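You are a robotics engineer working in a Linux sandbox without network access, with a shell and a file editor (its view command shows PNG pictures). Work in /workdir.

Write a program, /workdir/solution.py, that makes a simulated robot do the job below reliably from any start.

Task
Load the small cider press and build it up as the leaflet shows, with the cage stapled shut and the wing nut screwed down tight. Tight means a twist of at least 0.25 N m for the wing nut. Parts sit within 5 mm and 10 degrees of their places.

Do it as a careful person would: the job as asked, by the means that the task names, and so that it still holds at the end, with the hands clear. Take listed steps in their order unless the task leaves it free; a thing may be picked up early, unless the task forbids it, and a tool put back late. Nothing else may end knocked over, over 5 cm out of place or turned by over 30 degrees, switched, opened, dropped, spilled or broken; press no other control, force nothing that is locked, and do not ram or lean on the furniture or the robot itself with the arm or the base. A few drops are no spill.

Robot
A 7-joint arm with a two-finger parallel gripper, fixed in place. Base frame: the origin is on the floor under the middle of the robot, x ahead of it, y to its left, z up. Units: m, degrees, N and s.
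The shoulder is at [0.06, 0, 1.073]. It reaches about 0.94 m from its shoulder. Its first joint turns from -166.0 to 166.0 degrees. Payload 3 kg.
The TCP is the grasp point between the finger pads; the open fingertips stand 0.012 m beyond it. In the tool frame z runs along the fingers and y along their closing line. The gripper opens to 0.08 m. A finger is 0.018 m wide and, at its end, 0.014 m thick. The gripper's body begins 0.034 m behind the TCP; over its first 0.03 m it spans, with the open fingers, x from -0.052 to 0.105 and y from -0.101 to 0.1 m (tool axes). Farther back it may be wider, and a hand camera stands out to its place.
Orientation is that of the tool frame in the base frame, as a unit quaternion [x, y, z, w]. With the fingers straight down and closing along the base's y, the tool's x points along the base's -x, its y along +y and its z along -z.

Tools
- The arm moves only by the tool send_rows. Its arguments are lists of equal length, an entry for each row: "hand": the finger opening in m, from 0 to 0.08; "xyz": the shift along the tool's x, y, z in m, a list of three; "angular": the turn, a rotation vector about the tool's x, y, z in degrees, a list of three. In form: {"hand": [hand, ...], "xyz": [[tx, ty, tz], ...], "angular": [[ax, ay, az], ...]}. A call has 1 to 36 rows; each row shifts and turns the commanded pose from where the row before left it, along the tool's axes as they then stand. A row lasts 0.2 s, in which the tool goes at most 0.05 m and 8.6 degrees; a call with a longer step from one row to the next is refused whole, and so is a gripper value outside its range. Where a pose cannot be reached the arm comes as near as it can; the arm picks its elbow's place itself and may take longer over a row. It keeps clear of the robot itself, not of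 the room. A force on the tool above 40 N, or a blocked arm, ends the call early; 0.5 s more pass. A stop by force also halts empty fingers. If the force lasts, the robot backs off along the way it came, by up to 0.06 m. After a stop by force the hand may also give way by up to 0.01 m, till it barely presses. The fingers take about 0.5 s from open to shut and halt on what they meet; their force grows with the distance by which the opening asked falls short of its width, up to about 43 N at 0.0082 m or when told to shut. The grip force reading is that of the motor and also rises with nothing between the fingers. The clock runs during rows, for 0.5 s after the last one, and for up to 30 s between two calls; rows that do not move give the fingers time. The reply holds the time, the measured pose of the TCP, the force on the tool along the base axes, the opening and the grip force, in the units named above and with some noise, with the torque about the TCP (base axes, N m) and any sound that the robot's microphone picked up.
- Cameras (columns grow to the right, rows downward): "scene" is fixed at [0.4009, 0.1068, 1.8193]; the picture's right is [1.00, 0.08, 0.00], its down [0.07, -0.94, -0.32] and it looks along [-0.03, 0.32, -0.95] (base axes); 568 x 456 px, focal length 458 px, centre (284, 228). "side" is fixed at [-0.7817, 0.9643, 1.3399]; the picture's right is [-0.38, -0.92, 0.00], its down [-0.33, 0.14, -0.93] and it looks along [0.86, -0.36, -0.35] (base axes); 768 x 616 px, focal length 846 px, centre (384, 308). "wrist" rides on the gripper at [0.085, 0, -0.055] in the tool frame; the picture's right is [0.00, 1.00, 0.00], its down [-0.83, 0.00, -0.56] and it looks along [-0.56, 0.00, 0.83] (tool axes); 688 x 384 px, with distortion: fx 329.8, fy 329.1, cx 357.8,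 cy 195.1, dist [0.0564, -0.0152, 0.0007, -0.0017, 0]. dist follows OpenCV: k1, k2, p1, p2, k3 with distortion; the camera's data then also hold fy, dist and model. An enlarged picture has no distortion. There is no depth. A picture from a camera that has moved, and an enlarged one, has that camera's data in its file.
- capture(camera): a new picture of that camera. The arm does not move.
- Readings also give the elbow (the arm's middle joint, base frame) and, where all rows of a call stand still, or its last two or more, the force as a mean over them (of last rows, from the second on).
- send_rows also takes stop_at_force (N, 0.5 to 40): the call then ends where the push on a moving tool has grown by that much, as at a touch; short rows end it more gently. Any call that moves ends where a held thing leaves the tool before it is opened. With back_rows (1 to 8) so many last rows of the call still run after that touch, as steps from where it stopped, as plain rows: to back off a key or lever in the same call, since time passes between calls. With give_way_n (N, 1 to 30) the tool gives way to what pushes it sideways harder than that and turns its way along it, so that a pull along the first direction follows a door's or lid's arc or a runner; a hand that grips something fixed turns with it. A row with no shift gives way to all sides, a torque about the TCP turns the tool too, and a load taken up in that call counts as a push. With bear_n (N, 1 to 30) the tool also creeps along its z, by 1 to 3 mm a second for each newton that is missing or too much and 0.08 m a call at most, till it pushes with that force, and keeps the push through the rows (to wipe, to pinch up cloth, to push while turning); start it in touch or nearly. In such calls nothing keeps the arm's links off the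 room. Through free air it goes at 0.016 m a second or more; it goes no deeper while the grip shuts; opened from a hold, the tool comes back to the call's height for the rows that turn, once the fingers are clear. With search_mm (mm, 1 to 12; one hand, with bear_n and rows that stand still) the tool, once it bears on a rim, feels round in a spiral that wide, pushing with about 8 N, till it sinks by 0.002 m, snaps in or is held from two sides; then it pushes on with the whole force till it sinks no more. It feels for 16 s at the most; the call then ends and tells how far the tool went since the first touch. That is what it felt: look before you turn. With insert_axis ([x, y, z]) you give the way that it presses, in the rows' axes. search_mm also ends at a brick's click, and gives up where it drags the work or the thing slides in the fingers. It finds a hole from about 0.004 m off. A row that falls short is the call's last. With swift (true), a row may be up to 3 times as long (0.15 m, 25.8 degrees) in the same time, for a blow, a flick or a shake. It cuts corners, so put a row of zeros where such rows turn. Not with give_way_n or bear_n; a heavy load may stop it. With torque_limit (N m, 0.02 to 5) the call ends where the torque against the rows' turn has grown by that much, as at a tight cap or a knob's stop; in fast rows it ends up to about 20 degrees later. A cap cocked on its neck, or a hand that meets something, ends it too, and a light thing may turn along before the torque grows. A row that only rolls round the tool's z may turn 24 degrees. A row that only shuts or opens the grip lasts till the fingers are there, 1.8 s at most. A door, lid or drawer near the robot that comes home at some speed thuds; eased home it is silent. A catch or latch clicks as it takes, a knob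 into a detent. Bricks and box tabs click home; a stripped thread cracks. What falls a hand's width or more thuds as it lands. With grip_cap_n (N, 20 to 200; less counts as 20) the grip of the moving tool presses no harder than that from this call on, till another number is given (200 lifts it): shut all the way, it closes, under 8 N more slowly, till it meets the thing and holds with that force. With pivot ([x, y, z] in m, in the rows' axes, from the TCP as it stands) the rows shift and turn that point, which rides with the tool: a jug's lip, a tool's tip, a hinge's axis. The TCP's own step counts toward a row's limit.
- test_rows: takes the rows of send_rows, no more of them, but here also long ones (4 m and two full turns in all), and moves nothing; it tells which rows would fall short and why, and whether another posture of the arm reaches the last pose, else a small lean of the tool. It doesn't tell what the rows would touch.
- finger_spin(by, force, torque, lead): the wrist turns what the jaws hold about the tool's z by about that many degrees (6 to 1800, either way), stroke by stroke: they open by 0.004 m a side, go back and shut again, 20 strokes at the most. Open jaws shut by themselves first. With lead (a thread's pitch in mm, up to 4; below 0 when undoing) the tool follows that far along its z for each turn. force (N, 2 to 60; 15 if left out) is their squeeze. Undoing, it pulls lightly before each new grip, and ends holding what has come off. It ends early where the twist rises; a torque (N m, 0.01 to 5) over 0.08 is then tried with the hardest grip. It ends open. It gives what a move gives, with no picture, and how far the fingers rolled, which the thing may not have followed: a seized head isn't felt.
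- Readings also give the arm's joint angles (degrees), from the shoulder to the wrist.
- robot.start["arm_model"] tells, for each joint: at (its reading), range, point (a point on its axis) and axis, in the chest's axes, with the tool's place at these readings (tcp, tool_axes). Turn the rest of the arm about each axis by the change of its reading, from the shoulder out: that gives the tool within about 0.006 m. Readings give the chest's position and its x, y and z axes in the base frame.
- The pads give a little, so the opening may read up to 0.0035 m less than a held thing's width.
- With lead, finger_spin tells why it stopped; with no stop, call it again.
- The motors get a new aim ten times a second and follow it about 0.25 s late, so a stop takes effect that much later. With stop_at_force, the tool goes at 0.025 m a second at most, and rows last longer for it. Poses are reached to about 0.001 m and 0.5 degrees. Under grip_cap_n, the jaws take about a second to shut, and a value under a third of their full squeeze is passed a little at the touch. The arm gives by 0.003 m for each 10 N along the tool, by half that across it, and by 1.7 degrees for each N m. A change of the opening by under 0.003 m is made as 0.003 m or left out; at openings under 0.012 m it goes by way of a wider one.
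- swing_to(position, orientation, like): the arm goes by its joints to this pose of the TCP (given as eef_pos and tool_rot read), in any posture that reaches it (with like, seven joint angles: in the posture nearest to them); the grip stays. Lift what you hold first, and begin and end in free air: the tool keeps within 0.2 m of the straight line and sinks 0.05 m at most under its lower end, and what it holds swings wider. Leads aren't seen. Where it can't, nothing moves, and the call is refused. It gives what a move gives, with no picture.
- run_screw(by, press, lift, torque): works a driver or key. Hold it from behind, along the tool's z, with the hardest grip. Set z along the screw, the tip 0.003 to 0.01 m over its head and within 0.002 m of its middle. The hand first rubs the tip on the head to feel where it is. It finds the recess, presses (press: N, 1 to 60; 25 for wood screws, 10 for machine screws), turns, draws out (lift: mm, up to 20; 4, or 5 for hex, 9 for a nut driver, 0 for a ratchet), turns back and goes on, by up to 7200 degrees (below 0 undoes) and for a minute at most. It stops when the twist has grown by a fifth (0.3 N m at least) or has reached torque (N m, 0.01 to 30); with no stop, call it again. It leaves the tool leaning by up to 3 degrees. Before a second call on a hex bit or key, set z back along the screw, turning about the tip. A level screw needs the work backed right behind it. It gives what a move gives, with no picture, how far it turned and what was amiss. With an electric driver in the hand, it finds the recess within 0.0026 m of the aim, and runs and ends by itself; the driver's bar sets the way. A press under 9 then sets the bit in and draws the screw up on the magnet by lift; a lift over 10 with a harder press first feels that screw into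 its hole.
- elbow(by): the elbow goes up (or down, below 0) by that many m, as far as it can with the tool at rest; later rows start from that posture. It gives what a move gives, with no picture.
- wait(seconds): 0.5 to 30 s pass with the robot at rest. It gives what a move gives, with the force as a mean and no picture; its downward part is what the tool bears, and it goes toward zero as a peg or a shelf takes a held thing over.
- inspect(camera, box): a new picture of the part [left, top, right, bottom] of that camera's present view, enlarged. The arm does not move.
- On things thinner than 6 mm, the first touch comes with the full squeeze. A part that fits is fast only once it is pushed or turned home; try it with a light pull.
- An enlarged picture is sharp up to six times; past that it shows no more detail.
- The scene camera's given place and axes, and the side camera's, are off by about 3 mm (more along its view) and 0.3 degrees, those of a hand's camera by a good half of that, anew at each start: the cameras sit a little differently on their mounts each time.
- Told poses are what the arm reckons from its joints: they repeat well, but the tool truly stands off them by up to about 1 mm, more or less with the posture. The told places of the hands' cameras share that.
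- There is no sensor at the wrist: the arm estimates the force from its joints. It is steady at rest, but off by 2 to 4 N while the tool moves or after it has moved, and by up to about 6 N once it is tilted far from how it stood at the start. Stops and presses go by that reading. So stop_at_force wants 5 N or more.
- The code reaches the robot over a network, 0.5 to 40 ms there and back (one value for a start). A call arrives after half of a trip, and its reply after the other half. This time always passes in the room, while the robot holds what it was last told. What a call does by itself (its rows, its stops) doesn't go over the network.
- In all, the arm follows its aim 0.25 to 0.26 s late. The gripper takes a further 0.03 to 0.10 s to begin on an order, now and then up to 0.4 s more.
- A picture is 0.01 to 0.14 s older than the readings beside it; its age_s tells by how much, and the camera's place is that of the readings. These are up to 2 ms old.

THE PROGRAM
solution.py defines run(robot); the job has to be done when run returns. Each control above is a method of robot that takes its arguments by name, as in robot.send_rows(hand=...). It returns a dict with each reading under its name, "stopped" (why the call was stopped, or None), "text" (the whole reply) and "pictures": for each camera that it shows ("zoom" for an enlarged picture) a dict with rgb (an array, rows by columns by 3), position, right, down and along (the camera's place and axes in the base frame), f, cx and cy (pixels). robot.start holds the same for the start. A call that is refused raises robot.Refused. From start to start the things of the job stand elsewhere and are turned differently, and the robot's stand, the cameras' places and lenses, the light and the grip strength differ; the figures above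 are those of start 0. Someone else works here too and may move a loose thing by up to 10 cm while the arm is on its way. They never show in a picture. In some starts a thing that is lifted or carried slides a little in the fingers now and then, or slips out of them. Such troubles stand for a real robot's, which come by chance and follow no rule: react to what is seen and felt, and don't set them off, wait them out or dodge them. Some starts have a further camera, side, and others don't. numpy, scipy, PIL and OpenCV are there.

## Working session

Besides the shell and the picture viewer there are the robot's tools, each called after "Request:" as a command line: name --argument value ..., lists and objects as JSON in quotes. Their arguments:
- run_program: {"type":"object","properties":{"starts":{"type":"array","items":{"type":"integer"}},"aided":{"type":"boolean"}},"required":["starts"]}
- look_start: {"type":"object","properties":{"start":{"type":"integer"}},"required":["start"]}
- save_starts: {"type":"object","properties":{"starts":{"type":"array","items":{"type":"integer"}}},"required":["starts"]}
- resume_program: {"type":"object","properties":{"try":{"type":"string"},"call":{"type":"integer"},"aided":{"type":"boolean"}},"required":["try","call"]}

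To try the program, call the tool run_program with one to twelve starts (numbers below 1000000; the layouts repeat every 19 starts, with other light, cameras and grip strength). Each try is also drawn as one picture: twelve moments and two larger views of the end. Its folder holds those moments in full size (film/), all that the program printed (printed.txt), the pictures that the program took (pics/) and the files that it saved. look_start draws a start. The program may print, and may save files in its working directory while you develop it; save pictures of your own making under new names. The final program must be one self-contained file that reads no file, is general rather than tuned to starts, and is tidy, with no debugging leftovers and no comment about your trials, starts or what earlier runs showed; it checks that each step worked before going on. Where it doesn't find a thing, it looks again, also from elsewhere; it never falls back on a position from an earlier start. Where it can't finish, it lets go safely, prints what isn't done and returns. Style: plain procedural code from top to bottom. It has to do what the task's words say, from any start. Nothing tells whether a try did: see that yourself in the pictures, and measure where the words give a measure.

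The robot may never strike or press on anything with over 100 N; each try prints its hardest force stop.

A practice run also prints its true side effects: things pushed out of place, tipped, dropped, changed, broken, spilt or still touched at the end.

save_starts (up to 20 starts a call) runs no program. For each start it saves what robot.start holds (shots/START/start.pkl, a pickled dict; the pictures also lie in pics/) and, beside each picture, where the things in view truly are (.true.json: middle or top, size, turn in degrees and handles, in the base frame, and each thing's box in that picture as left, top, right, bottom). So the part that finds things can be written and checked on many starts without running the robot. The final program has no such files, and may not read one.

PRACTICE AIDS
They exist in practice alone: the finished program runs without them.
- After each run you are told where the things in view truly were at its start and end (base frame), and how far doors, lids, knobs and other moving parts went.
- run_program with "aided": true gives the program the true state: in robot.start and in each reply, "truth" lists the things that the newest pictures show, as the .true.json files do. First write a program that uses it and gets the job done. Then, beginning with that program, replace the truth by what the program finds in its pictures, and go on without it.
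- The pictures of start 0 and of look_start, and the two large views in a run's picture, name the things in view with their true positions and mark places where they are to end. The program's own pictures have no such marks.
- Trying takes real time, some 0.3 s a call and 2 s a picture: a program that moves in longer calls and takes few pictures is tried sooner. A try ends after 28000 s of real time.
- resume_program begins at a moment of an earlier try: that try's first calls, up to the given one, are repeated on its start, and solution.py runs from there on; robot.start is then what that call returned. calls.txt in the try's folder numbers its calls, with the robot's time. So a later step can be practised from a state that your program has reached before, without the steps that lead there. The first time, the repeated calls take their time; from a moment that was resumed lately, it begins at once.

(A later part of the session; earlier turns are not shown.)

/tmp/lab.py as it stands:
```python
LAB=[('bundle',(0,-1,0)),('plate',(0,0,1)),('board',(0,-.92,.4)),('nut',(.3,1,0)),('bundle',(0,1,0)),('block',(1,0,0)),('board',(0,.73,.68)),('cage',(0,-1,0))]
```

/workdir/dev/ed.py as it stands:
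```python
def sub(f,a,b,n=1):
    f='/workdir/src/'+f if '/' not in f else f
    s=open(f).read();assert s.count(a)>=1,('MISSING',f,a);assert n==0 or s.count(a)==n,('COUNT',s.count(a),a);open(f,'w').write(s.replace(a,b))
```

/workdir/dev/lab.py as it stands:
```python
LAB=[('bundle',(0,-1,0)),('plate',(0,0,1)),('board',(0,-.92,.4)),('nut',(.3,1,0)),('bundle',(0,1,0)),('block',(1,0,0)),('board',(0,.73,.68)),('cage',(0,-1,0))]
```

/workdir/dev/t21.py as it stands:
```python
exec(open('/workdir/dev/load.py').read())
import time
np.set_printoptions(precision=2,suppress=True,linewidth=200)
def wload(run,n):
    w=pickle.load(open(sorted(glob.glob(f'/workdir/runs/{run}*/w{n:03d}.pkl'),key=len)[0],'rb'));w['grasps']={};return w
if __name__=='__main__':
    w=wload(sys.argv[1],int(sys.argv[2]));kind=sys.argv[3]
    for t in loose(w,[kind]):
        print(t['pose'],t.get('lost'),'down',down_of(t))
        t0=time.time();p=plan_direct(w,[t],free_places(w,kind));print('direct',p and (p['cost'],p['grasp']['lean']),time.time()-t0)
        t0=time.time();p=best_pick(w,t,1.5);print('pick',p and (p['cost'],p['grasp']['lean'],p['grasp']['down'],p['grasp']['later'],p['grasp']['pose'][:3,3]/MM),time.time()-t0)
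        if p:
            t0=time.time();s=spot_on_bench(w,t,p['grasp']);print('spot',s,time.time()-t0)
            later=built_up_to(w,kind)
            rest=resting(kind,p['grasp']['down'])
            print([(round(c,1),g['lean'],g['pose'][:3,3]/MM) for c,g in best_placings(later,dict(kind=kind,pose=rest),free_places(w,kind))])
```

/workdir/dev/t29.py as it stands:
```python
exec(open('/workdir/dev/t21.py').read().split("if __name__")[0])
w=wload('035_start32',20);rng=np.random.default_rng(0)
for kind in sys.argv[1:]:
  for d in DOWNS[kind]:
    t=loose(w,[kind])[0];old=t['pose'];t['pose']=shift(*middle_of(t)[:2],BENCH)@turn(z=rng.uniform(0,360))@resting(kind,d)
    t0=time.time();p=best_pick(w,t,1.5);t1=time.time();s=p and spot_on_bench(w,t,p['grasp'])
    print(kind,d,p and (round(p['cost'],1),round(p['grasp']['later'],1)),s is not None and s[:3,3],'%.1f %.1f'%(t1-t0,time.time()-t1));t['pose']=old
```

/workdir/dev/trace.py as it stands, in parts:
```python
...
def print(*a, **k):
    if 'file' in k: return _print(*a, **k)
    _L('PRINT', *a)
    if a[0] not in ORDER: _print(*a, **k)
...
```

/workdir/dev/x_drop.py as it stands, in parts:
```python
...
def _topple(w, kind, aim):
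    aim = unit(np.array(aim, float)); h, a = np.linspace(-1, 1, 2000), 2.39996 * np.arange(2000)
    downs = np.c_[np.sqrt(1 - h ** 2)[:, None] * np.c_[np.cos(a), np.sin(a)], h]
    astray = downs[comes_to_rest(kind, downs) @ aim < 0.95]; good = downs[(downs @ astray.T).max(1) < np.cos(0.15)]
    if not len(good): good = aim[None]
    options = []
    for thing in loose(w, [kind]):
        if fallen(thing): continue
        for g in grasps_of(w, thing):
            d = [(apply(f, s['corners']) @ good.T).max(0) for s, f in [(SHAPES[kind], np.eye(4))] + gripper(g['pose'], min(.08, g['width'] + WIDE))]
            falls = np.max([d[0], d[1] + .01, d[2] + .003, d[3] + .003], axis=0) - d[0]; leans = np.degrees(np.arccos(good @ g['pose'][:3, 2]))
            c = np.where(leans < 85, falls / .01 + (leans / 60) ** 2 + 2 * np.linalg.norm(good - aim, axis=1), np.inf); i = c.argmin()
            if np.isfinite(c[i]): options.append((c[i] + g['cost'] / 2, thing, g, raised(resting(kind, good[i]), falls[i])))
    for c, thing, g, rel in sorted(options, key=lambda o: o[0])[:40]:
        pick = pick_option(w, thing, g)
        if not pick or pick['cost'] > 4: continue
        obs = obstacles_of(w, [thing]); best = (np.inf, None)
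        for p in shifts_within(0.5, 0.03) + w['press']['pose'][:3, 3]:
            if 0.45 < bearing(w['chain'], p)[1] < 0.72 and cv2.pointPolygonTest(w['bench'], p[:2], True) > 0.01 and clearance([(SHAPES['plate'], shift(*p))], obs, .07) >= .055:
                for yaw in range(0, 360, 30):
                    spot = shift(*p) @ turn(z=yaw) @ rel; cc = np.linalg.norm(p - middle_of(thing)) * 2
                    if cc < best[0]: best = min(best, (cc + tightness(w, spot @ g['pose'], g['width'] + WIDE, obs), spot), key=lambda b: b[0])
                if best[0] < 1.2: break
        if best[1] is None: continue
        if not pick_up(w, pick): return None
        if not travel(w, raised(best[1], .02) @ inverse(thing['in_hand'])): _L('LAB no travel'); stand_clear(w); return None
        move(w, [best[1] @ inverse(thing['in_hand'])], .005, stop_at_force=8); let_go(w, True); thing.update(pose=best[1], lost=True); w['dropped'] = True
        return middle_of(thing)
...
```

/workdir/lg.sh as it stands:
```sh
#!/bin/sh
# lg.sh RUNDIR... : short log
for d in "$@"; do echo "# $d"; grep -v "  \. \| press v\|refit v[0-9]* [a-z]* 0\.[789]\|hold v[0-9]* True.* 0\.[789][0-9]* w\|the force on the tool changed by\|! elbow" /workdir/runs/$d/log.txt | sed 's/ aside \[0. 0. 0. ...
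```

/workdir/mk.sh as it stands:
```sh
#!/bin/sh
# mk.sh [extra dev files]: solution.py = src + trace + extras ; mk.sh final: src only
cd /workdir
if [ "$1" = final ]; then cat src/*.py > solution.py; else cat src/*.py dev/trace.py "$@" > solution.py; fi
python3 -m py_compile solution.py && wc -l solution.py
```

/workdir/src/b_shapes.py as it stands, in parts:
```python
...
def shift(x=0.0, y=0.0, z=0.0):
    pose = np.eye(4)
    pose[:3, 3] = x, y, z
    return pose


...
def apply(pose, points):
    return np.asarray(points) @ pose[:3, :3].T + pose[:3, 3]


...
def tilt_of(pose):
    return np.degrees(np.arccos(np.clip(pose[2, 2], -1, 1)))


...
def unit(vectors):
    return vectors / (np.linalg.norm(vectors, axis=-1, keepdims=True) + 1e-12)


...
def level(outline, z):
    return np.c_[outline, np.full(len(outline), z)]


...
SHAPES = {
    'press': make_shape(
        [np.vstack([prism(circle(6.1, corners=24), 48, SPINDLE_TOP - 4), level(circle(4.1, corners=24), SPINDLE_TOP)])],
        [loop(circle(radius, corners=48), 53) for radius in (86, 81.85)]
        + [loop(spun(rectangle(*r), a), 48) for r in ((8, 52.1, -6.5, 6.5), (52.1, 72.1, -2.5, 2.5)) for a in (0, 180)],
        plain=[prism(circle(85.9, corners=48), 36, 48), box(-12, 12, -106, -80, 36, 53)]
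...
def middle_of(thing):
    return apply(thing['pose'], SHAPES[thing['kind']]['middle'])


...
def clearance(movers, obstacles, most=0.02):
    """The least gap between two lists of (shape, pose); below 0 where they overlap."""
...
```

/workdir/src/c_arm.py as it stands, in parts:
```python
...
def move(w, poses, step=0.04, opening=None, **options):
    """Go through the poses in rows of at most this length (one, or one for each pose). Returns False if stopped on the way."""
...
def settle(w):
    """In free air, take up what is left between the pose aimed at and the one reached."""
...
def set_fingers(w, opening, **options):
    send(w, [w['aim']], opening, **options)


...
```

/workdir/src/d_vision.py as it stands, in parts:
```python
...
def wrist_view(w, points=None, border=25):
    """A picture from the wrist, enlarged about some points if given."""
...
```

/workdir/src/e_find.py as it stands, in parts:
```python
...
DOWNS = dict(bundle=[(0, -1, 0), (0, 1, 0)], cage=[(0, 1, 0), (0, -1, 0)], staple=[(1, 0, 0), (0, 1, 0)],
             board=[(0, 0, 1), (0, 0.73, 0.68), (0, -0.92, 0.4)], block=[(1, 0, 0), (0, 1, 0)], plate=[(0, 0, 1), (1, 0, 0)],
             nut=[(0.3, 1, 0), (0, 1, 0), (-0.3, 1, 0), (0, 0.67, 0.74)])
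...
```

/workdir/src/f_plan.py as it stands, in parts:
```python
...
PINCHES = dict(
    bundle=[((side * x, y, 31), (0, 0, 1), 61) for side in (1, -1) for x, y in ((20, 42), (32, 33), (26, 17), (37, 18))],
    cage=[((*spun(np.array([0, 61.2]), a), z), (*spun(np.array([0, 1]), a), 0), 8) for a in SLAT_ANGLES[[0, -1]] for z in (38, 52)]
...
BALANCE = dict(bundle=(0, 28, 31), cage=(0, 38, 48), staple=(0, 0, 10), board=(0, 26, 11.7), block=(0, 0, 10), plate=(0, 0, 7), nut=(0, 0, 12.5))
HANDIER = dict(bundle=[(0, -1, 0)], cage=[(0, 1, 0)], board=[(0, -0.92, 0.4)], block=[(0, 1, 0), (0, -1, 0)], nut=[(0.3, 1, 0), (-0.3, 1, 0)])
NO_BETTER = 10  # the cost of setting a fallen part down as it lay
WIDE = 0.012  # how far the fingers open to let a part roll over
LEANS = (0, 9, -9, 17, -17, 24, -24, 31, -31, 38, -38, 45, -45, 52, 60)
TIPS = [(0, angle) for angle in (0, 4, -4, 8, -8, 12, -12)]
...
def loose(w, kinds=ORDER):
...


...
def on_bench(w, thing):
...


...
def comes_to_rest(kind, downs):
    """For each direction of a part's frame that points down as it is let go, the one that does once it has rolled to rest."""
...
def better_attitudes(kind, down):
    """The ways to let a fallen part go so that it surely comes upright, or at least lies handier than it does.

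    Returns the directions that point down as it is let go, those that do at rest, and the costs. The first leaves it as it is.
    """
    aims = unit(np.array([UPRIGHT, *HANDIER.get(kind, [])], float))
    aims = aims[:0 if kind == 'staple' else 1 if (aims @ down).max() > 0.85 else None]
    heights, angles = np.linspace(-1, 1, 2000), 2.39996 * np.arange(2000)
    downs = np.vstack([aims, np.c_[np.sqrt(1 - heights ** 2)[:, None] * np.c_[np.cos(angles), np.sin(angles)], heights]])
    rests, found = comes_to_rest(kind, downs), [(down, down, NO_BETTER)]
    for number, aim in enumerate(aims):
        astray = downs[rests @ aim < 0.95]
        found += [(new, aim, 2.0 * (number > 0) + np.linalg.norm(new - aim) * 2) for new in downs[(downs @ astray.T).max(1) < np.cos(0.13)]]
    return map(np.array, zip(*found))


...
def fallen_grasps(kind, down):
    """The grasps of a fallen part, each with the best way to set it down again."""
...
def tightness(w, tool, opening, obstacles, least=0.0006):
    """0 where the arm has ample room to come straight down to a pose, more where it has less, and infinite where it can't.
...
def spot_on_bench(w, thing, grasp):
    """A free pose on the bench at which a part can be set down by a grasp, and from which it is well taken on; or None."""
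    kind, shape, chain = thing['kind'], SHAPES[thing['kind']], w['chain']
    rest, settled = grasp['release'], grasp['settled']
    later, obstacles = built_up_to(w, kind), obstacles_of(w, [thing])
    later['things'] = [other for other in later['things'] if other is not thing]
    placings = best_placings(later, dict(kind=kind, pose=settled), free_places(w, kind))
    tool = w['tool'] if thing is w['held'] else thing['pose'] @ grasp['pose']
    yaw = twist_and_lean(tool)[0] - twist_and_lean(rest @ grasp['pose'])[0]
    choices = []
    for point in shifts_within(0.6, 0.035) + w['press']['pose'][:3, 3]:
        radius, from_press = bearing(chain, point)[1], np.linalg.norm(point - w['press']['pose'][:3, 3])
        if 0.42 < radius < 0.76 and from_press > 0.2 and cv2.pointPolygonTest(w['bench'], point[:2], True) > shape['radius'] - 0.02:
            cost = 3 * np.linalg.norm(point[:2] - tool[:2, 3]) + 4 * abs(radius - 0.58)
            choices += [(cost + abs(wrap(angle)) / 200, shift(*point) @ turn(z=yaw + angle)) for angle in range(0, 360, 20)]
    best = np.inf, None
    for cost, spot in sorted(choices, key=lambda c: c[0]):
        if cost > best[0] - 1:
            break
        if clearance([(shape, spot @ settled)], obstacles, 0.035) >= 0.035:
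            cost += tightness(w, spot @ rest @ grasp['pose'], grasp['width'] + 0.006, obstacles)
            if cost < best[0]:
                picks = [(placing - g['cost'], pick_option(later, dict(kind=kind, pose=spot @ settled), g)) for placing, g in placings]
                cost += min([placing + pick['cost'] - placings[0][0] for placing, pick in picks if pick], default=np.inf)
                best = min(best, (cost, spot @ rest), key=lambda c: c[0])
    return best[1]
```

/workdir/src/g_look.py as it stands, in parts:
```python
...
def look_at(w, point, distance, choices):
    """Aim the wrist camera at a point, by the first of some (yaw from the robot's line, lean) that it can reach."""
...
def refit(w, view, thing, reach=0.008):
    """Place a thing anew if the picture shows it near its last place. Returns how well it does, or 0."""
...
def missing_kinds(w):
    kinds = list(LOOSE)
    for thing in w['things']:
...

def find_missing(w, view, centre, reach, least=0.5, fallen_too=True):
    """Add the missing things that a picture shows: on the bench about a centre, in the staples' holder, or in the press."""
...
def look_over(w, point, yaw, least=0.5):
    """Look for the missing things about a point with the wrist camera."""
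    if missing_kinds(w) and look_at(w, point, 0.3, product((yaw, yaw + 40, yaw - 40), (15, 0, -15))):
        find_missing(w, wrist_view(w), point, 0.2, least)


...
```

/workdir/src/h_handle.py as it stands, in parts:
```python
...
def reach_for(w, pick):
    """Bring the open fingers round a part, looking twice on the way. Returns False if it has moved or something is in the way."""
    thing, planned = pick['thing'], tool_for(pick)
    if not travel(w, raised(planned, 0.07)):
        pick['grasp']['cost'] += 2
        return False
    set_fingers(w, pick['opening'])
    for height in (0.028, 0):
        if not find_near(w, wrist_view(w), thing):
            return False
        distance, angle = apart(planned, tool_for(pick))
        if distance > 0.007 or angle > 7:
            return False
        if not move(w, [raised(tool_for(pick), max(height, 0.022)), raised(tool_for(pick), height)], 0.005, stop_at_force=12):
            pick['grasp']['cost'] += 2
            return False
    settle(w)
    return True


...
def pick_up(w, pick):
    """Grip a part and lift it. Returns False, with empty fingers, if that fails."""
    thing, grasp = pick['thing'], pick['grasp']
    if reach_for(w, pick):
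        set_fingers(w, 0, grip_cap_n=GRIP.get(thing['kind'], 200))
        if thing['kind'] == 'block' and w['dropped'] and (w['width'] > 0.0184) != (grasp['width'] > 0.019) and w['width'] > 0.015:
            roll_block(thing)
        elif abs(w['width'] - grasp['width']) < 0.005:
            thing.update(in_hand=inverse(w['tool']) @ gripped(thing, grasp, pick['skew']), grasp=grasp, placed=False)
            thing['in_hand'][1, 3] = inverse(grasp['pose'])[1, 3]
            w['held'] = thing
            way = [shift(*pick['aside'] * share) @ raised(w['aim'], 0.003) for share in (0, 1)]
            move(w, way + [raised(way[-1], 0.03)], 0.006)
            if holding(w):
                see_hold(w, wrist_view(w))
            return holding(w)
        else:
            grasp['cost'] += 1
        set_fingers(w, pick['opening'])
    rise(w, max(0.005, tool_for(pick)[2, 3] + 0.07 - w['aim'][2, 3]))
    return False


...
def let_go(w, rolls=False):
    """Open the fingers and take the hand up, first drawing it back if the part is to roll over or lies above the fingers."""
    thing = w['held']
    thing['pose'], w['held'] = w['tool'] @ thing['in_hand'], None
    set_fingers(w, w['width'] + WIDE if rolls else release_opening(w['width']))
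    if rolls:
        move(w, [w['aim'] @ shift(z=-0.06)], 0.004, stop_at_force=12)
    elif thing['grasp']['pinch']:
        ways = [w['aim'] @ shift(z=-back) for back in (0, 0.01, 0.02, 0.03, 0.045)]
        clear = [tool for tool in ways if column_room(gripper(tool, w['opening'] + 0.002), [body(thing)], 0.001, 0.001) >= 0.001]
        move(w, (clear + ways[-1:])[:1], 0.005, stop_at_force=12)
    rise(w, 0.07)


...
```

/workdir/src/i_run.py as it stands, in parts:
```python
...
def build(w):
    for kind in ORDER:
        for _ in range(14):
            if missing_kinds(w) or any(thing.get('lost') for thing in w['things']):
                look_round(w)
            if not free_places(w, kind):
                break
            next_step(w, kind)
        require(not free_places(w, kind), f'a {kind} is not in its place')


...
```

View /workdir/a.png

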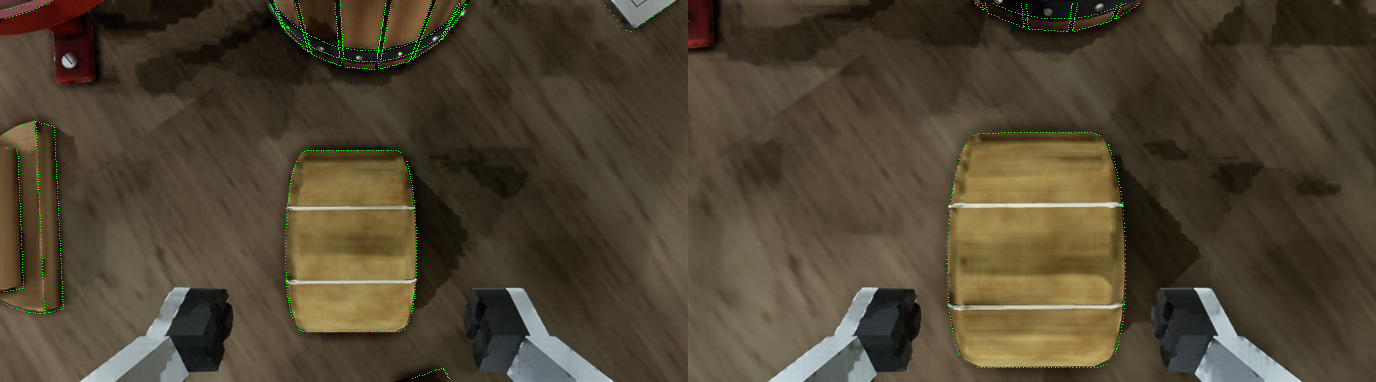

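```bash
cd /workdir
export OMP_NUM_THREADS=1 OPENBLAS_NUM_THREADS=1
cat > /tmp/e1.py <<'E'
import sys; sys.path.insert(0,'/workdir/dev')
from ed import sub
sub('f_plan.py',"""        astray = downs[rests @ aim < 0.95]
        found += [(new, aim, 2.0 * (number > 0) + np.linalg.norm(new - aim) * 2) for new in downs[(downs @ astray.T).max(1) < np.cos(0.13)]]
""","""        sure = (downs @ downs[rests @ aim < 0.95].T).max(1) < np.cos(0.13)
        if kind == 'bundle':  # it lies on the lower finger till that is drawn out, and would roll off it sideways
            sure &= abs(downs[:, 1] + 0.1) < 0.05
        found += [(new, aim, 2.0 * (number > 0) + np.linalg.norm(new - aim) * 2) for new in downs[sure]]
""")
sub('f_plan.py',"HANDIER = dict(bundle=[(0, -1, 0)], cage","HANDIER = dict(cage")
E
python3 /tmp/e1.py
cat > dev/t31.py <<'E'
exec(open('/workdir/dev/t21.py').read().split("if __name__")[0])
for kind in sys.argv[1:]:
  for d in DOWNS[kind]:
    G=[g for g in fallen_grasps(kind,unit(np.array(d,float))) if g['later']<10]
    print(kind,d,len(G))
    for g in sorted(G,key=lambda g:g['cost']+g['later'])[:12]:
        r=g['release'];low=apply(r,SHAPES[kind]['corners'])[:,2].min()
        print('  at',(g['pose'][:3,3]*1000).round(),'lean',g['lean'],'cost %.1f later %.1f'%(g['cost'],g['later']),'down',(-r[2,:3]).round(2),'fall %.0f'%(low*1000),'toollean %.0f'%(180-tilt_of(r@g['pose'])),'to',(-g['settled'][2,:3]).round(1))
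E
python3 dev/t31.py bundle
```

```text
bundle (0, -1, 0) 136
  at [20. 42. 31.] lean 60 cost 0.4 later 2.1 down [-0.59 -0.15 -0.8 ] fall 0 toollean 54 to [ 0.  0. -1.]
  at [32. 33. 31.] lean 52 cost 0.4 later 2.2 down [-0.59 -0.15 -0.8 ] fall 0 toollean 56 to [ 0.  0. -1.]
  at [-20.  42.  31.] lean 60 cost 0.4 later 2.1 down [ 0.64 -0.15 -0.75] fall 0 toollean 51 to [-0.  0. -1.]
  at [32. 33. 31.] lean 45 cost 0.3 later 2.2 down [-0.59 -0.15 -0.8 ] fall 0 toollean 59 to [ 0.  0. -1.]
  at [20. 42. 31.] lean 52 cost 0.4 later 2.2 down [-0.59 -0.15 -0.8 ] fall 1 toollean 56 to [ 0.  0. -1.]
  at [-20.  42.  31.] lean 52 cost 0.4 later 2.2 down [ 0.64 -0.15 -0.75] fall 0 toollean 53 to [-0.  0. -1.]
  at [-32.  33.  31.] lean 52 cost 0.4 later 2.2 down [ 0.64 -0.15 -0.75] fall 0 toollean 53 to [-0.  0. -1.]
  at [-32.  33.  31.] lean 45 cost 0.3 later 2.3 down [ 0.64 -0.15 -0.75] fall 0 toollean 56 to [-0.  0. -1.]
  at [-20.  42.  31.] lean 45 cost 0.3 later 2.3 down [ 0.64 -0.15 -0.75] fall 0 toollean 56 to [-0.  0. -1.]
  at [32. 33. 31.] lean 38 cost 0.3 later 2.3 down [-0.59 -0.15 -0.8 ] fall 0 toollean 62 to [ 0.  0. -1.]
  at [20. 42. 31.] lean 45 cost 0.3 later 2.3 down [-0.64 -0.1  -0.76] fall 0 toollean 58 to [ 0.  0. -1.]
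  at [-20.  42.  31.] lean 38 cost 0.3 later 2.4 down [ 0.64 -0.15 -0.75] fall 0 toollean 59 to [-0.  0. -1.]
bundle (0, 1, 0) 77
  at [26. 17. 31.] lean 60 cost 0.4 later 2.3 down [-0.68 -0.05 -0.73] fall 0 toollean 56 to [-0. -0. -1.]
  at [37. 18. 31.] lean 60 cost 0.4 later 2.3 down [-0.68 -0.05 -0.73] fall 0 toollean 56 to [-0. -0. -1.]
  at [-37.  18.  31.] lean 60 cost 0.4 later 2.3 down [ 0.61 -0.09 -0.79] fall 0 toollean 61 to [-0.  0. -1.]
  at [-26.  17.  31.] lean 60 cost 0.4 later 2.3 down [ 0.68 -0.06 -0.73] fall 0 toollean 56 to [ 0. -0. -1.]
  at [32. 33. 31.] lean 52 cost 0.4 later 2.5 down [-0.68 -0.05 -0.73] fall 0 toollean 60 to [-0. -0. -1.]
  at [37. 18. 31.] lean 52 cost 0.4 later 2.5 down [-0.68 -0.05 -0.73] fall 0 toollean 60 to [-0. -0. -1.]
  at [26. 17. 31.] lean 52 cost 0.4 later 2.5 down [-0.68 -0.05 -0.73] fall 0 toollean 60 to [-0. -0. -1.]
  at [-32.  33.  31.] lean 52 cost 0.4 later 2.5 down [ 0.68 -0.06 -0.73] fall 0 toollean 60 to [ 0. -0. -1.]
  at [-26.  17.  31.] lean 52 cost 0.4 later 2.5 down [ 0.68 -0.06 -0.73] fall 0 toollean 60 to [ 0. -0. -1.]
  at [-37.  18.  31.] lean 52 cost 0.4 later 2.5 down [ 0.68 -0.06 -0.73] fall 0 toollean 60 to [ 0. -0. -1.]
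  at [37. 18. 31.] lean 45 cost 0.3 later 2.6 down [-0.68 -0.05 -0.73] fall 0 toollean 64 to [-0. -0. -1.]
  at [32. 33. 31.] lean 45 cost 0.3 later 2.6 down [-0.68 -0.05 -0.73] fall 0 toollean 64 to [-0. -0. -1.]
```

```bash
cd /workdir && export OMP_NUM_THREADS=1 OPENBLAS_NUM_THREADS=1
cat > /tmp/e1.py <<'E'
import sys; sys.path.insert(0,'/workdir/dev')
from ed import sub
sub('f_plan.py',"abs(downs[:, 1] + 0.1) < 0.05","abs(downs[:, 1] + 0.08) < 0.035")
sub('f_plan.py',"((20, 42), (32, 33), (26, 17), (37, 18))","((32, 33), (26, 17), (37, 18))")
sub('f_plan.py',"WIDE = 0.012  # how far the fingers open to let a part roll over\n","WIDE, DRAW_BACK = 0.012, 0.06  # how far the fingers open and go back to let a part roll over\n")
sub('f_plan.py',"""        if clearance([(shape, spot @ settled)], obstacles, 0.035) >= 0.035:
            cost += tightness(w, spot @ rest @ grasp['pose'], grasp['width'] + 0.006, obstacles)
""","""        room = clearance([(shape, spot @ settled)], obstacles, 0.06 if grasp['pinch'] else 0.035)
        if room >= 0.035:
            tools = [spot @ rest @ grasp['pose'] @ shift(z=-back) for back in (0, DRAW_BACK)[:1 + grasp['pinch']]]
            cost += max(tightness(w, tool, grasp['width'] + 0.006, obstacles) for tool in tools) + grasp['pinch'] * (0.06 - room) / 0.02
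""")
sub('h_handle.py',"move(w, [w['aim'] @ shift(z=-0.06)], 0.004, stop_at_force=12)","move(w, [w['aim'] @ shift(z=-DRAW_BACK)], 0.004, stop_at_force=12)")
sub('h_handle.py',"""        else:
            grasp['cost'] += 1
        set_fingers(w, pick['opening'])""","""        else:
            grasp['cost'] += 1
            thing['lost'] = True
        set_fingers(w, pick['opening'])""")
sub('h_handle.py',"""0.005, stop_at_force=12):
            pick['grasp']['cost'] += 2
            return False
    settle(w)""","""0.005, stop_at_force=12):
            pick['grasp']['cost'] += 2
            thing['lost'] = w['dropped']
            return False
    settle(w)""")
sub('g_look.py',"""    \"\"\"Look for the missing things about a point with the wrist camera.\"\"\"
    if missing_kinds(w) and look_at(w, point, 0.3, product((yaw, yaw + 40, yaw - 40), (15, 0, -15))):
        find_missing(w, wrist_view(w), point, 0.2, least)
""","""    \"\"\"Look for the missing things about a point with the wrist camera. One that fell may have pushed its neighbours.\"\"\"
    if missing_kinds(w) and look_at(w, point, 0.3, product((yaw, yaw + 40, yaw - 40), (15, 0, -15))):
        view = wrist_view(w)
        for thing in loose(w):
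            if on_bench(w, thing) and np.linalg.norm(middle_of(thing) - point) < 0.13:
                refit(w, view, thing, 0.025)
        find_missing(w, view, point, 0.2, least)
""")
sub('i_run.py',"for _ in range(14):","for _ in range(20):")
E
python3 /tmp/e1.py
python3 - <<'E'
s=open('/workdir/dev/x_drop.py').read()
a=s.index("    astray =");b=s.index("    options = []")
s=s[:a]+"    good = np.vstack([aim, downs])\n"+s[b:]
s=s.replace("c = np.where(leans < 85, falls / .01 + (leans / 60) ** 2 + 2 * np.linalg.norm(good - aim, axis=1), np.inf)","c = np.where((leans < 85) & (falls < .07), falls / .03 + (leans / 80) ** 2 + 6 * np.linalg.norm(good - aim, axis=1), np.inf)")
s=s.replace("best = min(best, (cc + tightness(w, spot @ g['pose'], g['width'] + WIDE, obs), spot), key=lambda b: b[0])","best = min(best, (cc + max(tightness(w, spot @ g['pose'] @ shift(z=-b), g['width'] + WIDE, obs) for b in (0, .06)), spot), key=lambda b: b[0])")
s=s.replace("sorted(options, key=lambda o: o[0])[:40]","sorted(options, key=lambda o: o[0])[:120:2]").replace("pick['cost'] > 4","pick['cost'] > 6")
s=s.replace("if not pick_up(w, pick): return None","if not pick_up(w, pick): return _topple(w, kind, aim) if not thing.get('lost') else None")
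open('/workdir/dev/x_drop.py','w').write(s)
E
cat > dev/t30.py <<'E'
exec(open('/workdir/dev/t21.py').read().split("if __name__")[0])
w=wload('037_start32',20);_L=print
src=open('/workdir/dev/x_drop.py').read().replace("        if not pick_up(w, pick): return _topple(w, kind, aim) if not thing.get('lost') else None","        print('ok',round(c,1),g['lean'],(-rel[2,:3]).round(2),round(180-tilt_of(rel@g['pose'])),comes_to_rest(kind,-rel[2:3,:3]).round(2),best[0]);return")
exec(src)
for k,a in [('bundle',(0,-1,0)),('plate',(0,0,1)),('board',(0,-.92,.4)),('nut',(0,.67,.74)),('bundle',(0,1,0)),('board',(0,.73,.68)),('board',(0,0,1))]:
    print(k,a);_topple(w,k,a)
E
time python3 dev/t30.py; time python3 dev/t29.py bundle plate board nut cage block staple
```

```text
bundle (0, -1, 0)
ok 4.4 0 [-0.06 -0.98 -0.18] 80 [[ 0.   -1.   -0.01]] 0.13592856869455616
plate (0, 0, 1)
ok 9.1 -31 [-0.9  -0.01  0.44] 85 [[0.01 0.   1.  ]] 0.0486285863664751
board (0, -0.92, 0.4)
ok 6.0 52 [ 0.68 -0.72  0.09] 61 [[-0.01 -0.91  0.41]] 0.856440734693209
nut (0, 0.67, 0.74)
ok 6.8 -24 [-0.08  0.95  0.29] 83 [[-0.1   1.    0.01]] 0.18281532350409913
bundle (0, 1, 0)
ok 4.5 0 [ 0.02  0.98 -0.19] 79 [[0.08 1.   0.01]] 0.619829628541629
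board (0, 0.73, 0.68)
ok 6.4 60 [0.51 0.69 0.51] 80 [[0.01 0.74 0.68]] 1.3567874179475627
board (0, 0, 1)
ok 7.7 60 [ 0.91 -0.07  0.4 ] 54 [[-0. -0.  1.]] 0.090439849725674
bundle (0, -1, 0) (np.float64(2.6), np.float64(2.2)) [0.12 0.55 0.77] 1.0 1.9
bundle (0, 1, 0) (np.float64(2.8), np.float64(2.3)) [0.53 0.27 0.77] 2.1 2.3
plate (0, 0, 1) (np.float64(5.8), np.float64(5.6)) [0.63 0.04 0.79] 1.0 1.7
plate (1, 0, 0) (np.float64(1.5), np.float64(1.3)) [0.63 0.03 0.75] 0.3 1.9
board (0, 0, 1) (np.float64(3.6), np.float64(3.4)) [0.49 0.28 0.76] 0.9 0.6
board (0, 0.73, 0.68) (np.float64(7.4), np.float64(6.3)) [0.52 0.29 0.82] 0.1 1.9
board (0, -0.92, 0.4) (np.float64(2.6), np.float64(2.2)) [0.49 0.26 0.76] 0.1 2.6
nut (0.3, 1, 0) (np.float64(1.4), np.float64(0.7)) [0.49 0.14 0.74] 0.4 2.8
nut (0, 1, 0) (np.float64(1.4), np.float64(1.0)) [0.49 0.14 0.74] 0.4 0.5
nut (-0.3, 1, 0) (np.float64(1.4), np.float64(0.7)) [0.56 0.28 0.74] 0.7 0.4
nut (0, 0.67, 0.74) (np.float64(3.2), np.float64(2.6)) [0.55 0.27 0.75] 0.3 0.5
cage (0, 1, 0) (np.float64(2.3), np.float64(2.2)) [0.55 0.37 0.76] 2.1 2.4
cage (0, -1, 0) (np.float64(2.4), np.float64(2.1)) [0.6  0.31 0.74] 0.6 1.1
block (1, 0, 0) (np.float64(4.3), np.float64(2.1)) [0.62 0.17 0.77] 0.5 2.8
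block (0, 1, 0) (np.float64(1.6), np.float64(0.6)) [0.63 0.21 0.74] 0.7 2.5
staple (1, 0, 0) (np.float64(12.3), np.float64(10.0)) [0.14 0.56 0.74] 0.2 0.5
staple (0, 1, 0) None False 0.3 0.0
real	0m4.001s
user	0m3.946s
sys	0m0.040s

real	0m38.440s
user	0m38.064s
sys	0m0.143s
```

```bash
cd /workdir && echo "LAB=[('bundle',(0,-1,0)),('plate',(0,0,1)),('board',(0,-.92,.4)),('bundle',(0,1,0)),('board',(0,.73,.68)),('board',(0,0,1)),('cage',(0,-1,0))]" > dev/lab.py && ./mk.sh dev/lab.py dev/x_drop.py
```

```text
2088 solution.py
```

Request:
run_program --starts '[32]' --aided true

```text
start 32: the program ran to its end; ended at 422 s after 242 calls; force stops 0; side effects: none; picture: runs/038_start32/film.png
truly, at the start (base frame, m): pulp bundle middle [0.187, 0.453, 0.771], turned -153.0 degrees; cage half middle [0.475, 0.581, 0.786], turned 167.0 degrees; cage staple middle [0.209, 0.668, 0.767], turned -28.0 degrees; half-moon board middle [0.265, 0.564, 0.758], turned 82.0 degrees; press block middle [0.039, 0.604, 0.75], turned -94.0 degrees; pulp bundle middle [0.237, 0.384, 0.771], turned 43.0 degrees; cage half middle [0.591, 0.437, 0.786], turned -156.0 degrees; cage staple middle [0.235, 0.718, 0.767], turned -28.0 degrees; half-moon board middle [0.394, 0.282, 0.758], turned 105.0 degrees; press block middle [0.613, 0.206, 0.75], turned -65.0 degrees; pressure plate middle [0.625, 0.034, 0.75], turned 119.0 degrees; wing nut middle [0.444, 0.131, 0.755], turned 124.0 degrees
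truly, at the end (base frame, m): pulp bundle middle [0.149, 0.463, 0.771], turned 40.0 degrees; cage half middle [0.475, 0.581, 0.786], turned 167.0 degrees; cage staple middle [0.209, 0.668, 0.767], turned -28.0 degrees; half-moon board middle [0.265, 0.564, 0.758], turned 82.0 degrees; press block middle [0.039, 0.604, 0.75], turned -94.0 degrees; pulp bundle middle [0.237, 0.384, 0.771], turned 43.0 degrees; cage half middle [0.662, 0.365, 0.786], turned 115.0 degrees; cage staple middle [0.235, 0.718, 0.767], turned -28.0 degrees; half-moon board middle [0.497, 0.301, 0.759], turned -136.0 degrees; press block middle [0.613, 0.206, 0.75], turned -65.0 degrees; pressure plate middle [0.631, 0.036, 0.75], turned 165.0 degrees; wing nut middle [0.444, 0.131, 0.755], turned 124.0 degrees; leaflet middle [0.662, 0.669, 0.873], turned -45.0 degrees
lab bundle (0, -1, 0) steps 0 fallen False
lab plate (0, 0, 1) steps 1 fallen False
lab board (0, -0.92, 0.4) steps 2 fallen True
lab bundle (0, 1, 0) steps 0 fallen False
lab cage (0, -1, 0) steps 1 fallen False
The press is built up and the wing nut is tight.
```

```bash
cd /workdir && W=170 ./lg.sh 038_start32 | grep -v "nut gap\|found v[0-9]* \[\|look round" | grep -v "down -\?[01]\.\| True \["
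```

```text
# 038_start32
20 survey ['pr', 'le', 'pl', 'bu', 'bu', 'ho', 'bo', 'bo', 'ca', 'ca', 'bl', 'bl', 'nu', 'st', 'st'] mount [ 0.7 -0.7 -1.2] [ 0.  0. -0.]
20 LAB topple bundle (0, -1, 0)
20 == pick bundle [0.187, 0.452, 0.771] at [ 0. 31. 52.] lean 0 cost 0.6
38 LAB lies bundle [ 0. -0. -1.] [0.13, 0.441, 0.771] truth ([0.13, 0.441, 0.771], [0.74, 0.802], -123.0)
38 lab bundle (0, -1, 0) steps 0 fallen False
38 LAB topple plate (0, 0, 1)
38 == pick plate [0.627, 0.032, 0.751] at [ 0.  0. 22.] lean -31 cost 0.6
67 LAB lies plate [1. 0. 0.] [0.616, 0.027, 0.768] truth ([0.616, 0.029, 0.768], [0.729, 0.807], 124.0)
67 == pick plate [0.616, 0.027, 0.768] at [ 0. -0.  4.] lean 45 cost 1.4
77 == bench [0.63 0.04]
94 LAB lies plate [ 0. -0. -1.] [0.631, 0.035, 0.751] truth ([0.631, 0.036, 0.75], [0.74, 0.761], 165.0)
94 lab plate (0, 0, 1) steps 1 fallen False
94 LAB topple board (0, -0.92, 0.4)
94 == pick board [0.394, 0.281, 0.758] at [-32.  25.  32.] lean 52 cost 1.4
113 LAB lies board [ 0.   -0.92  0.4 ] [0.514, 0.251, 0.76] truth ([0.514, 0.252, 0.759], [0.73, 0.788], -35.0)
113 == pick board [0.514, 0.251, 0.76] at [-18.  50.   6.] lean 60 cost 2.8
123 == bench [0.47 0.26]
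136 LAB lies board [ 0.   -0.92  0.4 ] [0.459, 0.286, 0.76] truth ([0.458, 0.287, 0.759], [0.73, 0.788], -127.0)
136 == pick board [0.459, 0.286, 0.76] at [18. 46.  6.] lean 0 cost 2.6
146 == bench [0.51 0.28]
161 LAB lies board [ 0.   -0.92  0.4 ] [0.497, 0.3, 0.76] truth ([0.497, 0.301, 0.759], [0.73, 0.788], -136.0)
161 LAB no way
161 lab board (0, -0.92, 0.4) steps 2 fallen True
161 LAB topple bundle (0, 1, 0)
161 == pick bundle [0.13, 0.441, 0.771] at [ 0. 31. 52.] lean 0 cost 0.8
169 refit v33 bundle 0.67 [-0.6  0.4 -0. ] [-0.  -0.   0.1]
181   ! send_rows {} ['heard: thud']
187 LAB lies bundle [ 0. -0. -1.] [0.149, 0.462, 0.771] truth ([0.149, 0.463, 0.771], [0.74, 0.802], 40.0)
187 lab bundle (0, 1, 0) steps 0 fallen False
187 LAB topple board (0, 0.73, 0.68)
187 LAB could not
187 LAB topple board (0, 0, 1)
187 LAB could not
187 LAB topple cage (0, -1, 0)
187 == pick cage [0.59, 0.437, 0.786] at [52. 33. 86.] lean -45 cost 2.2
212 LAB lies cage [-0. -1. -0.] [0.682, 0.349, 0.771] truth ([0.682, 0.345, 0.771], [0.739, 0.803], 6.0)
212 == pick cage [0.682, 0.349, 0.771] at [-79.  16.  79.] lean 0 cost 2.4
215 refit v40 cage 0.59 [-1.2 -0.   5.1] [-0.   0.3  0. ]
217 refit v41 cage 0.61 [ 0.5 -0.  -0.2] [-0. -0.  0.]
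222 == bench [0.66 0.27]
229 == bench [0.7  0.34]
233 cage down -2.3
240 LAB lies cage [ 0.  0. -1.] [0.662, 0.364, 0.786] truth ([0.662, 0.365, 0.786], [0.74, 0.832], 115.0)
240 lab cage (0, -1, 0) steps 1 fallen False
240 The press is built up and the wing nut is tight.
242 end 422.1
```

```bash
cd /workdir && export OMP_NUM_THREADS=1 OPENBLAS_NUM_THREADS=1
python3 dev/t31.py board | cut -c1-130 | awk '/^board/{n=0} n++<4'
cat > /tmp/e1.py <<'E'
import sys; sys.path.insert(0,'/workdir/dev')
from ed import sub
sub('f_plan.py',"""        if kind == 'bundle':  # it lies on the lower finger till that is drawn out, and would roll off it sideways
            sure &= abs(downs[:, 1] + 0.08) < 0.035
""","""        sure &= abs(downs @ KEPT_LEVEL.get(kind, (0, 0, 0))) < 0.04
""")
sub('f_plan.py',"""NO_BETTER = 10""","""# A part that lies on the lower finger as it is let go would roll off it sideways, unless this direction of its frame is level.
KEPT_LEVEL = dict(bundle=(0, 1, -0.1), board=(1, 0, 0))
NO_BETTER = 10""")
E
python3 /tmp/e1.py; python3 dev/t31.py board bundle| cut -c1-130 | awk '/^b/{n=0} n++<6'
```

```text
board (0, 0, 1) 76
  at [15. 30.  6.] lean 0 cost 0.0 later 3.5 down [-0.08 -0.53  0.85] fall 0 toollean 32 to [ 0.  -0.9  0.4]
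  at [15. 30.  6.] lean 0 cost 0.0 later 3.5 down [-0.08 -0.53  0.85] fall 0 toollean 32 to [ 0.  -0.9  0.4]
  at [15. 30.  6.] lean 9 cost 0.1 later 3.4 down [-0.12 -0.6   0.79] fall 0 toollean 37 to [ 0.  -0.9  0.4]
board (0, 0.73, 0.68) 6
  at [-0. 33. 15.] lean -9 cost 0.4 later 6.1 down [ 0.83  0.38 -0.42] fall 30 toollean 83 to [ 0.  0. -1.]
  at [-0. 33. 15.] lean -9 cost 0.4 later 6.3 down [-0.81  0.39 -0.44] fall 34 toollean 83 to [-0.  0. -1.]
  at [-0. 33. 15.] lean 9 cost 0.4 later 7.4 down [-0.69 -0.32  0.64] fall 31 toollean 72 to [-0.  -0.9  0.4]
board (0, -0.92, 0.4) 28
  at [18. 46.  6.] lean -9 cost 0.1 later 2.2 down [-0.37 -0.64 -0.67] fall 0 toollean 46 to [-0. -0. -1.]
  at [18. 46.  6.] lean 9 cost 0.1 later 2.2 down [-0.37 -0.64 -0.67] fall 0 toollean 46 to [-0. -0. -1.]
  at [18. 46.  6.] lean 0 cost 0.0 later 2.3 down [-0.37 -0.64 -0.67] fall 0 toollean 50 to [-0. -0. -1.]
board (0, 0, 1) 76
  at [15. 30.  6.] lean 0 cost 0.0 later 3.6 down [-0.01 -0.5   0.87] fall 2 toollean 30 to [ 0.  -0.9  0.4]
  at [15. 30.  6.] lean 0 cost 0.0 later 3.6 down [-0.01 -0.5   0.87] fall 2 toollean 30 to [ 0.  -0.9  0.4]
  at [ 0. 30.  6.] lean 0 cost 0.0 later 3.6 down [-0.01 -0.5   0.87] fall 2 toollean 30 to [ 0.  -0.9  0.4]
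  at [ 0. 30.  6.] lean 0 cost 0.0 later 3.6 down [-0.01 -0.5   0.87] fall 2 toollean 30 to [ 0.  -0.9  0.4]
  at [-15.  30.   6.] lean 0 cost 0.0 later 3.6 down [ 0.04 -0.55  0.83] fall 2 toollean 34 to [-0.  -0.9  0.4]
board (0, 0.73, 0.68) 0
board (0, -0.92, 0.4) 18
  at [18. 46.  6.] lean 0 cost 0.0 later 3.5 down [-0.01 -0.68 -0.73] fall 22 toollean 47 to [-0. -0. -1.]
  at [18. 46.  6.] lean 0 cost 0.0 later 3.5 down [-0.01 -0.68 -0.73] fall 22 toollean 47 to [-0. -0. -1.]
  at [ 0. 46.  6.] lean 0 cost 0.0 later 3.5 down [-0.01 -0.68 -0.73] fall 22 toollean 47 to [-0. -0. -1.]
  at [ 0. 46.  6.] lean 0 cost 0.0 later 3.5 down [-0.01 -0.68 -0.73] fall 22 toollean 47 to [-0. -0. -1.]
  at [-18.  46.   6.] lean 0 cost 0.0 later 3.5 down [-0.01 -0.68 -0.73] fall 22 toollean 47 to [-0. -0. -1.]
bundle (0, -1, 0) 80
  at [-32.  33.  31.] lean 52 cost 0.4 later 2.2 down [ 0.61 -0.09 -0.79] fall 0 toollean 58 to [-0.  0. -1.]
  at [32. 33. 31.] lean 52 cost 0.4 later 2.2 down [-0.64 -0.1  -0.76] fall 0 toollean 55 to [ 0.  0. -1.]
  at [-32.  33.  31.] lean 45 cost 0.3 later 2.3 down [ 0.61 -0.09 -0.79] fall 0 toollean 60 to [-0.  0. -1.]
  at [32. 33. 31.] lean 45 cost 0.3 later 2.3 down [-0.64 -0.1  -0.76] fall 0 toollean 58 to [ 0.  0. -1.]
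  at [32. 33. 31.] lean 38 cost 0.3 later 2.4 down [-0.64 -0.1  -0.76] fall 0 toollean 62 to [ 0.  0. -1.]
bundle (0, 1, 0) 83
  at [26. 17. 31.] lean 60 cost 0.4 later 2.3 down [-0.68 -0.05 -0.73] fall 0 toollean 56 to [-0. -0. -1.]
  at [37. 18. 31.] lean 60 cost 0.4 later 2.3 down [-0.68 -0.05 -0.73] fall 0 toollean 56 to [-0. -0. -1.]
  at [-37.  18.  31.] lean 60 cost 0.4 later 2.3 down [ 0.61 -0.09 -0.79] fall 0 toollean 61 to [-0.  0. -1.]
  at [-26.  17.  31.] lean 60 cost 0.4 later 2.3 down [ 0.68 -0.06 -0.73] fall 0 toollean 56 to [ 0. -0. -1.]
  at [32. 33. 31.] lean 52 cost 0.4 later 2.5 down [-0.68 -0.05 -0.73] fall 0 toollean 60 to [-0. -0. -1.]
```

```bash
cd /workdir && export OMP_NUM_THREADS=1 OPENBLAS_NUM_THREADS=1
cat > /tmp/e1.py <<'E'
import sys; sys.path.insert(0,'/workdir/dev')
from ed import sub
sub('f_plan.py',"""        sure &= abs(downs @ KEPT_LEVEL.get(kind, (0, 0, 0))) < 0.04
""","""        if number == 0 and kind in ('bundle', 'board'):  # these lie on the lower finger, and would roll off it if tilted sideways
            sure &= abs(downs[:, 1] + 0.08) < 0.04
""")
sub('f_plan.py',"""# A part that lies on the lower finger as it is let go would roll off it sideways, unless this direction of its frame is level.
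KEPT_LEVEL = dict(bundle=(0, 1, -0.1), board=(1, 0, 0))
""","")
E
python3 /tmp/e1.py; python3 dev/t31.py board| cut -c1-130 | awk '/^b/{n=0} n++<7'; python3 dev/t29.py board
python3 - <<'E'
s=open('/workdir/dev/x_drop.py').read()
s=s.replace("    good = np.vstack([aim, downs])\n","""    good = np.vstack([aim, downs]); gentle = kind == 'bundle'
    if gentle: good = downs[(downs @ downs[comes_to_rest(kind, downs) @ aim < 0.95].T).max(1) < np.cos(0.15)]
""")
s=s.replace("falls / .03 + (leans / 80) ** 2 + 6 * np.linalg.norm(good - aim, axis=1)","falls / (.01 if gentle else .03) + (leans / (60 if gentle else 80)) ** 2 + (2 if gentle else 6) * np.linalg.norm(good - aim, axis=1)")
open('/workdir/dev/x_drop.py','w').write(s)
E
```

```text
board (0, 0, 1) 76
  at [15. 30.  6.] lean 0 cost 0.0 later 3.5 down [-0.08 -0.53  0.85] fall 0 toollean 32 to [ 0.  -0.9  0.4]
  at [15. 30.  6.] lean 0 cost 0.0 later 3.5 down [-0.08 -0.53  0.85] fall 0 toollean 32 to [ 0.  -0.9  0.4]
  at [15. 30.  6.] lean 9 cost 0.1 later 3.4 down [-0.12 -0.6   0.79] fall 0 toollean 37 to [ 0.  -0.9  0.4]
  at [15. 30.  6.] lean -9 cost 0.1 later 3.4 down [-0.12 -0.6   0.79] fall 0 toollean 37 to [ 0.  -0.9  0.4]
  at [-15.  30.   6.] lean 0 cost 0.0 later 3.5 down [ 0.16 -0.55  0.82] fall 0 toollean 35 to [-0.  -0.9  0.4]
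  at [-15.  30.   6.] lean 0 cost 0.0 later 3.5 down [ 0.16 -0.55  0.82] fall 0 toollean 35 to [-0.  -0.9  0.4]
board (0, 0.73, 0.68) 6
  at [-0. 33. 15.] lean -9 cost 0.4 later 7.2 down [ 0.84 -0.38  0.39] fall 19 toollean 83 to [ 0.  -0.9  0.4]
  at [-0. 33. 15.] lean -9 cost 0.4 later 7.2 down [-0.79 -0.35  0.5 ] fall 23 toollean 78 to [-0.  -0.9  0.4]
  at [-0. 33. 15.] lean 9 cost 0.4 later 7.4 down [-0.69 -0.32  0.64] fall 31 toollean 72 to [-0.  -0.9  0.4]
  at [-0. 33. 15.] lean 9 cost 0.4 later 7.4 down [ 0.71 -0.33  0.62] fall 31 toollean 73 to [ 0.  -0.9  0.4]
  at [-0. 33. 15.] lean 0 cost 0.3 later 7.9 down [ 0.78 -0.34  0.53] fall 30 toollean 83 to [ 0.  -0.9  0.4]
  at [-0. 33. 15.] lean 0 cost 0.3 later 7.9 down [-0.79 -0.35  0.5 ] fall 29 toollean 85 to [-0.  -0.9  0.4]
board (0, -0.92, 0.4) 26
  at [18. 50.  6.] lean 60 cost 0.7 later 2.2 down [-0.73 -0.1  -0.67] fall 0 toollean 47 to [-0. -0. -1.]
  at [-18.  50.   6.] lean 60 cost 0.7 later 2.3 down [ 0.76 -0.1  -0.64] fall 0 toollean 45 to [ 0. -0. -1.]
  at [-0. 50.  6.] lean 60 cost 0.7 later 2.3 down [ 0.76 -0.1  -0.64] fall 0 toollean 45 to [ 0. -0. -1.]
  at [-0. 50.  6.] lean 60 cost 0.7 later 2.3 down [-0.81 -0.08 -0.58] fall 0 toollean 42 to [-0. -0. -1.]
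  at [18. 51.  6.] lean -45 cost 0.7 later 2.4 down [-0.73 -0.1  -0.67] fall 0 toollean 54 to [-0. -0. -1.]
  at [-18.  51.   6.] lean -45 cost 0.7 later 2.5 down [ 0.76 -0.1  -0.64] fall 0 toollean 53 to [ 0. -0. -1.]
board (0, 0, 1) (np.float64(3.5), np.float64(3.4)) [0.5  0.27 0.76] 0.7 0.4
board (0, 0.73, 0.68) (np.float64(8.3), np.float64(7.4)) [0.57 0.28 0.82] 0.2 1.3
board (0, -0.92, 0.4) (np.float64(2.9), np.float64(2.2)) [0.57 0.31 0.78] 0.3 2.1
```

```bash
cd /workdir && echo "LAB=[('bundle',(0,-1,0)),('board',(0,-.92,.4)),('bundle',(0,1,0)),('board',(0,0,1)),('plate',(0,0,1)),('board',(0,.73,.68))]" > dev/lab.py && ./mk.sh dev/lab.py dev/x_drop.py
```

```text
2089 solution.py
```

Request:
run_program --starts '[32]' --aided true

```text
start 32: the program ran to its end; ended at 776 s after 422 calls; force stops 1, the hardest at 40 N; side effects: none; picture: runs/039_start32/film.png
truly, at the start (base frame, m): pulp bundle middle [0.187, 0.453, 0.771], turned -153.0 degrees; cage half middle [0.475, 0.581, 0.786], turned 167.0 degrees; cage staple middle [0.209, 0.668, 0.767], turned -28.0 degrees; half-moon board middle [0.265, 0.564, 0.758], turned 82.0 degrees; press block middle [0.039, 0.604, 0.75], turned -94.0 degrees; pulp bundle middle [0.237, 0.384, 0.771], turned 43.0 degrees; cage half middle [0.591, 0.437, 0.786], turned -156.0 degrees; cage staple middle [0.235, 0.718, 0.767], turned -28.0 degrees; half-moon board middle [0.394, 0.282, 0.758], turned 105.0 degrees; press block middle [0.613, 0.206, 0.75], turned -65.0 degrees; pressure plate middle [0.625, 0.034, 0.75], turned 119.0 degrees; wing nut middle [0.444, 0.131, 0.755], turned 124.0 degrees
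truly, at the end (base frame, m): pulp bundle middle [0.194, 0.473, 0.763], turned 49.0 degrees; cage half middle [0.475, 0.581, 0.786], turned 167.0 degrees; cage staple middle [0.209, 0.668, 0.767], turned -28.0 degrees; half-moon board middle [0.427, 0.26, 0.783], turned -179.0 degrees; press block middle [0.039, 0.604, 0.75], turned -94.0 degrees; pulp bundle middle [0.598, 0.23, 0.763], turned -130.0 degrees; cage half middle [0.591, 0.437, 0.786], turned -156.0 degrees; cage staple middle [0.235, 0.718, 0.767], turned -28.0 degrees; half-moon board middle [0.554, 0.308, 0.755], turned -43.0 degrees; press block middle [0.679, 0.134, 0.75], turned -91.0 degrees; pressure plate middle [0.607, 0.018, 0.75], turned 6.0 degrees; wing nut middle [0.444, 0.131, 0.755], turned 124.0 degrees
lab bundle (0, -1, 0) steps 5 fallen False
lab board (0, -0.92, 0.4) steps 5 fallen True
lab bundle (0, 1, 0) steps 5 fallen True
lab board (0, 0, 1) steps 0 fallen True
lab plate (0, 0, 1) steps 3 fallen False
The press is built up and the wing nut is tight.
```

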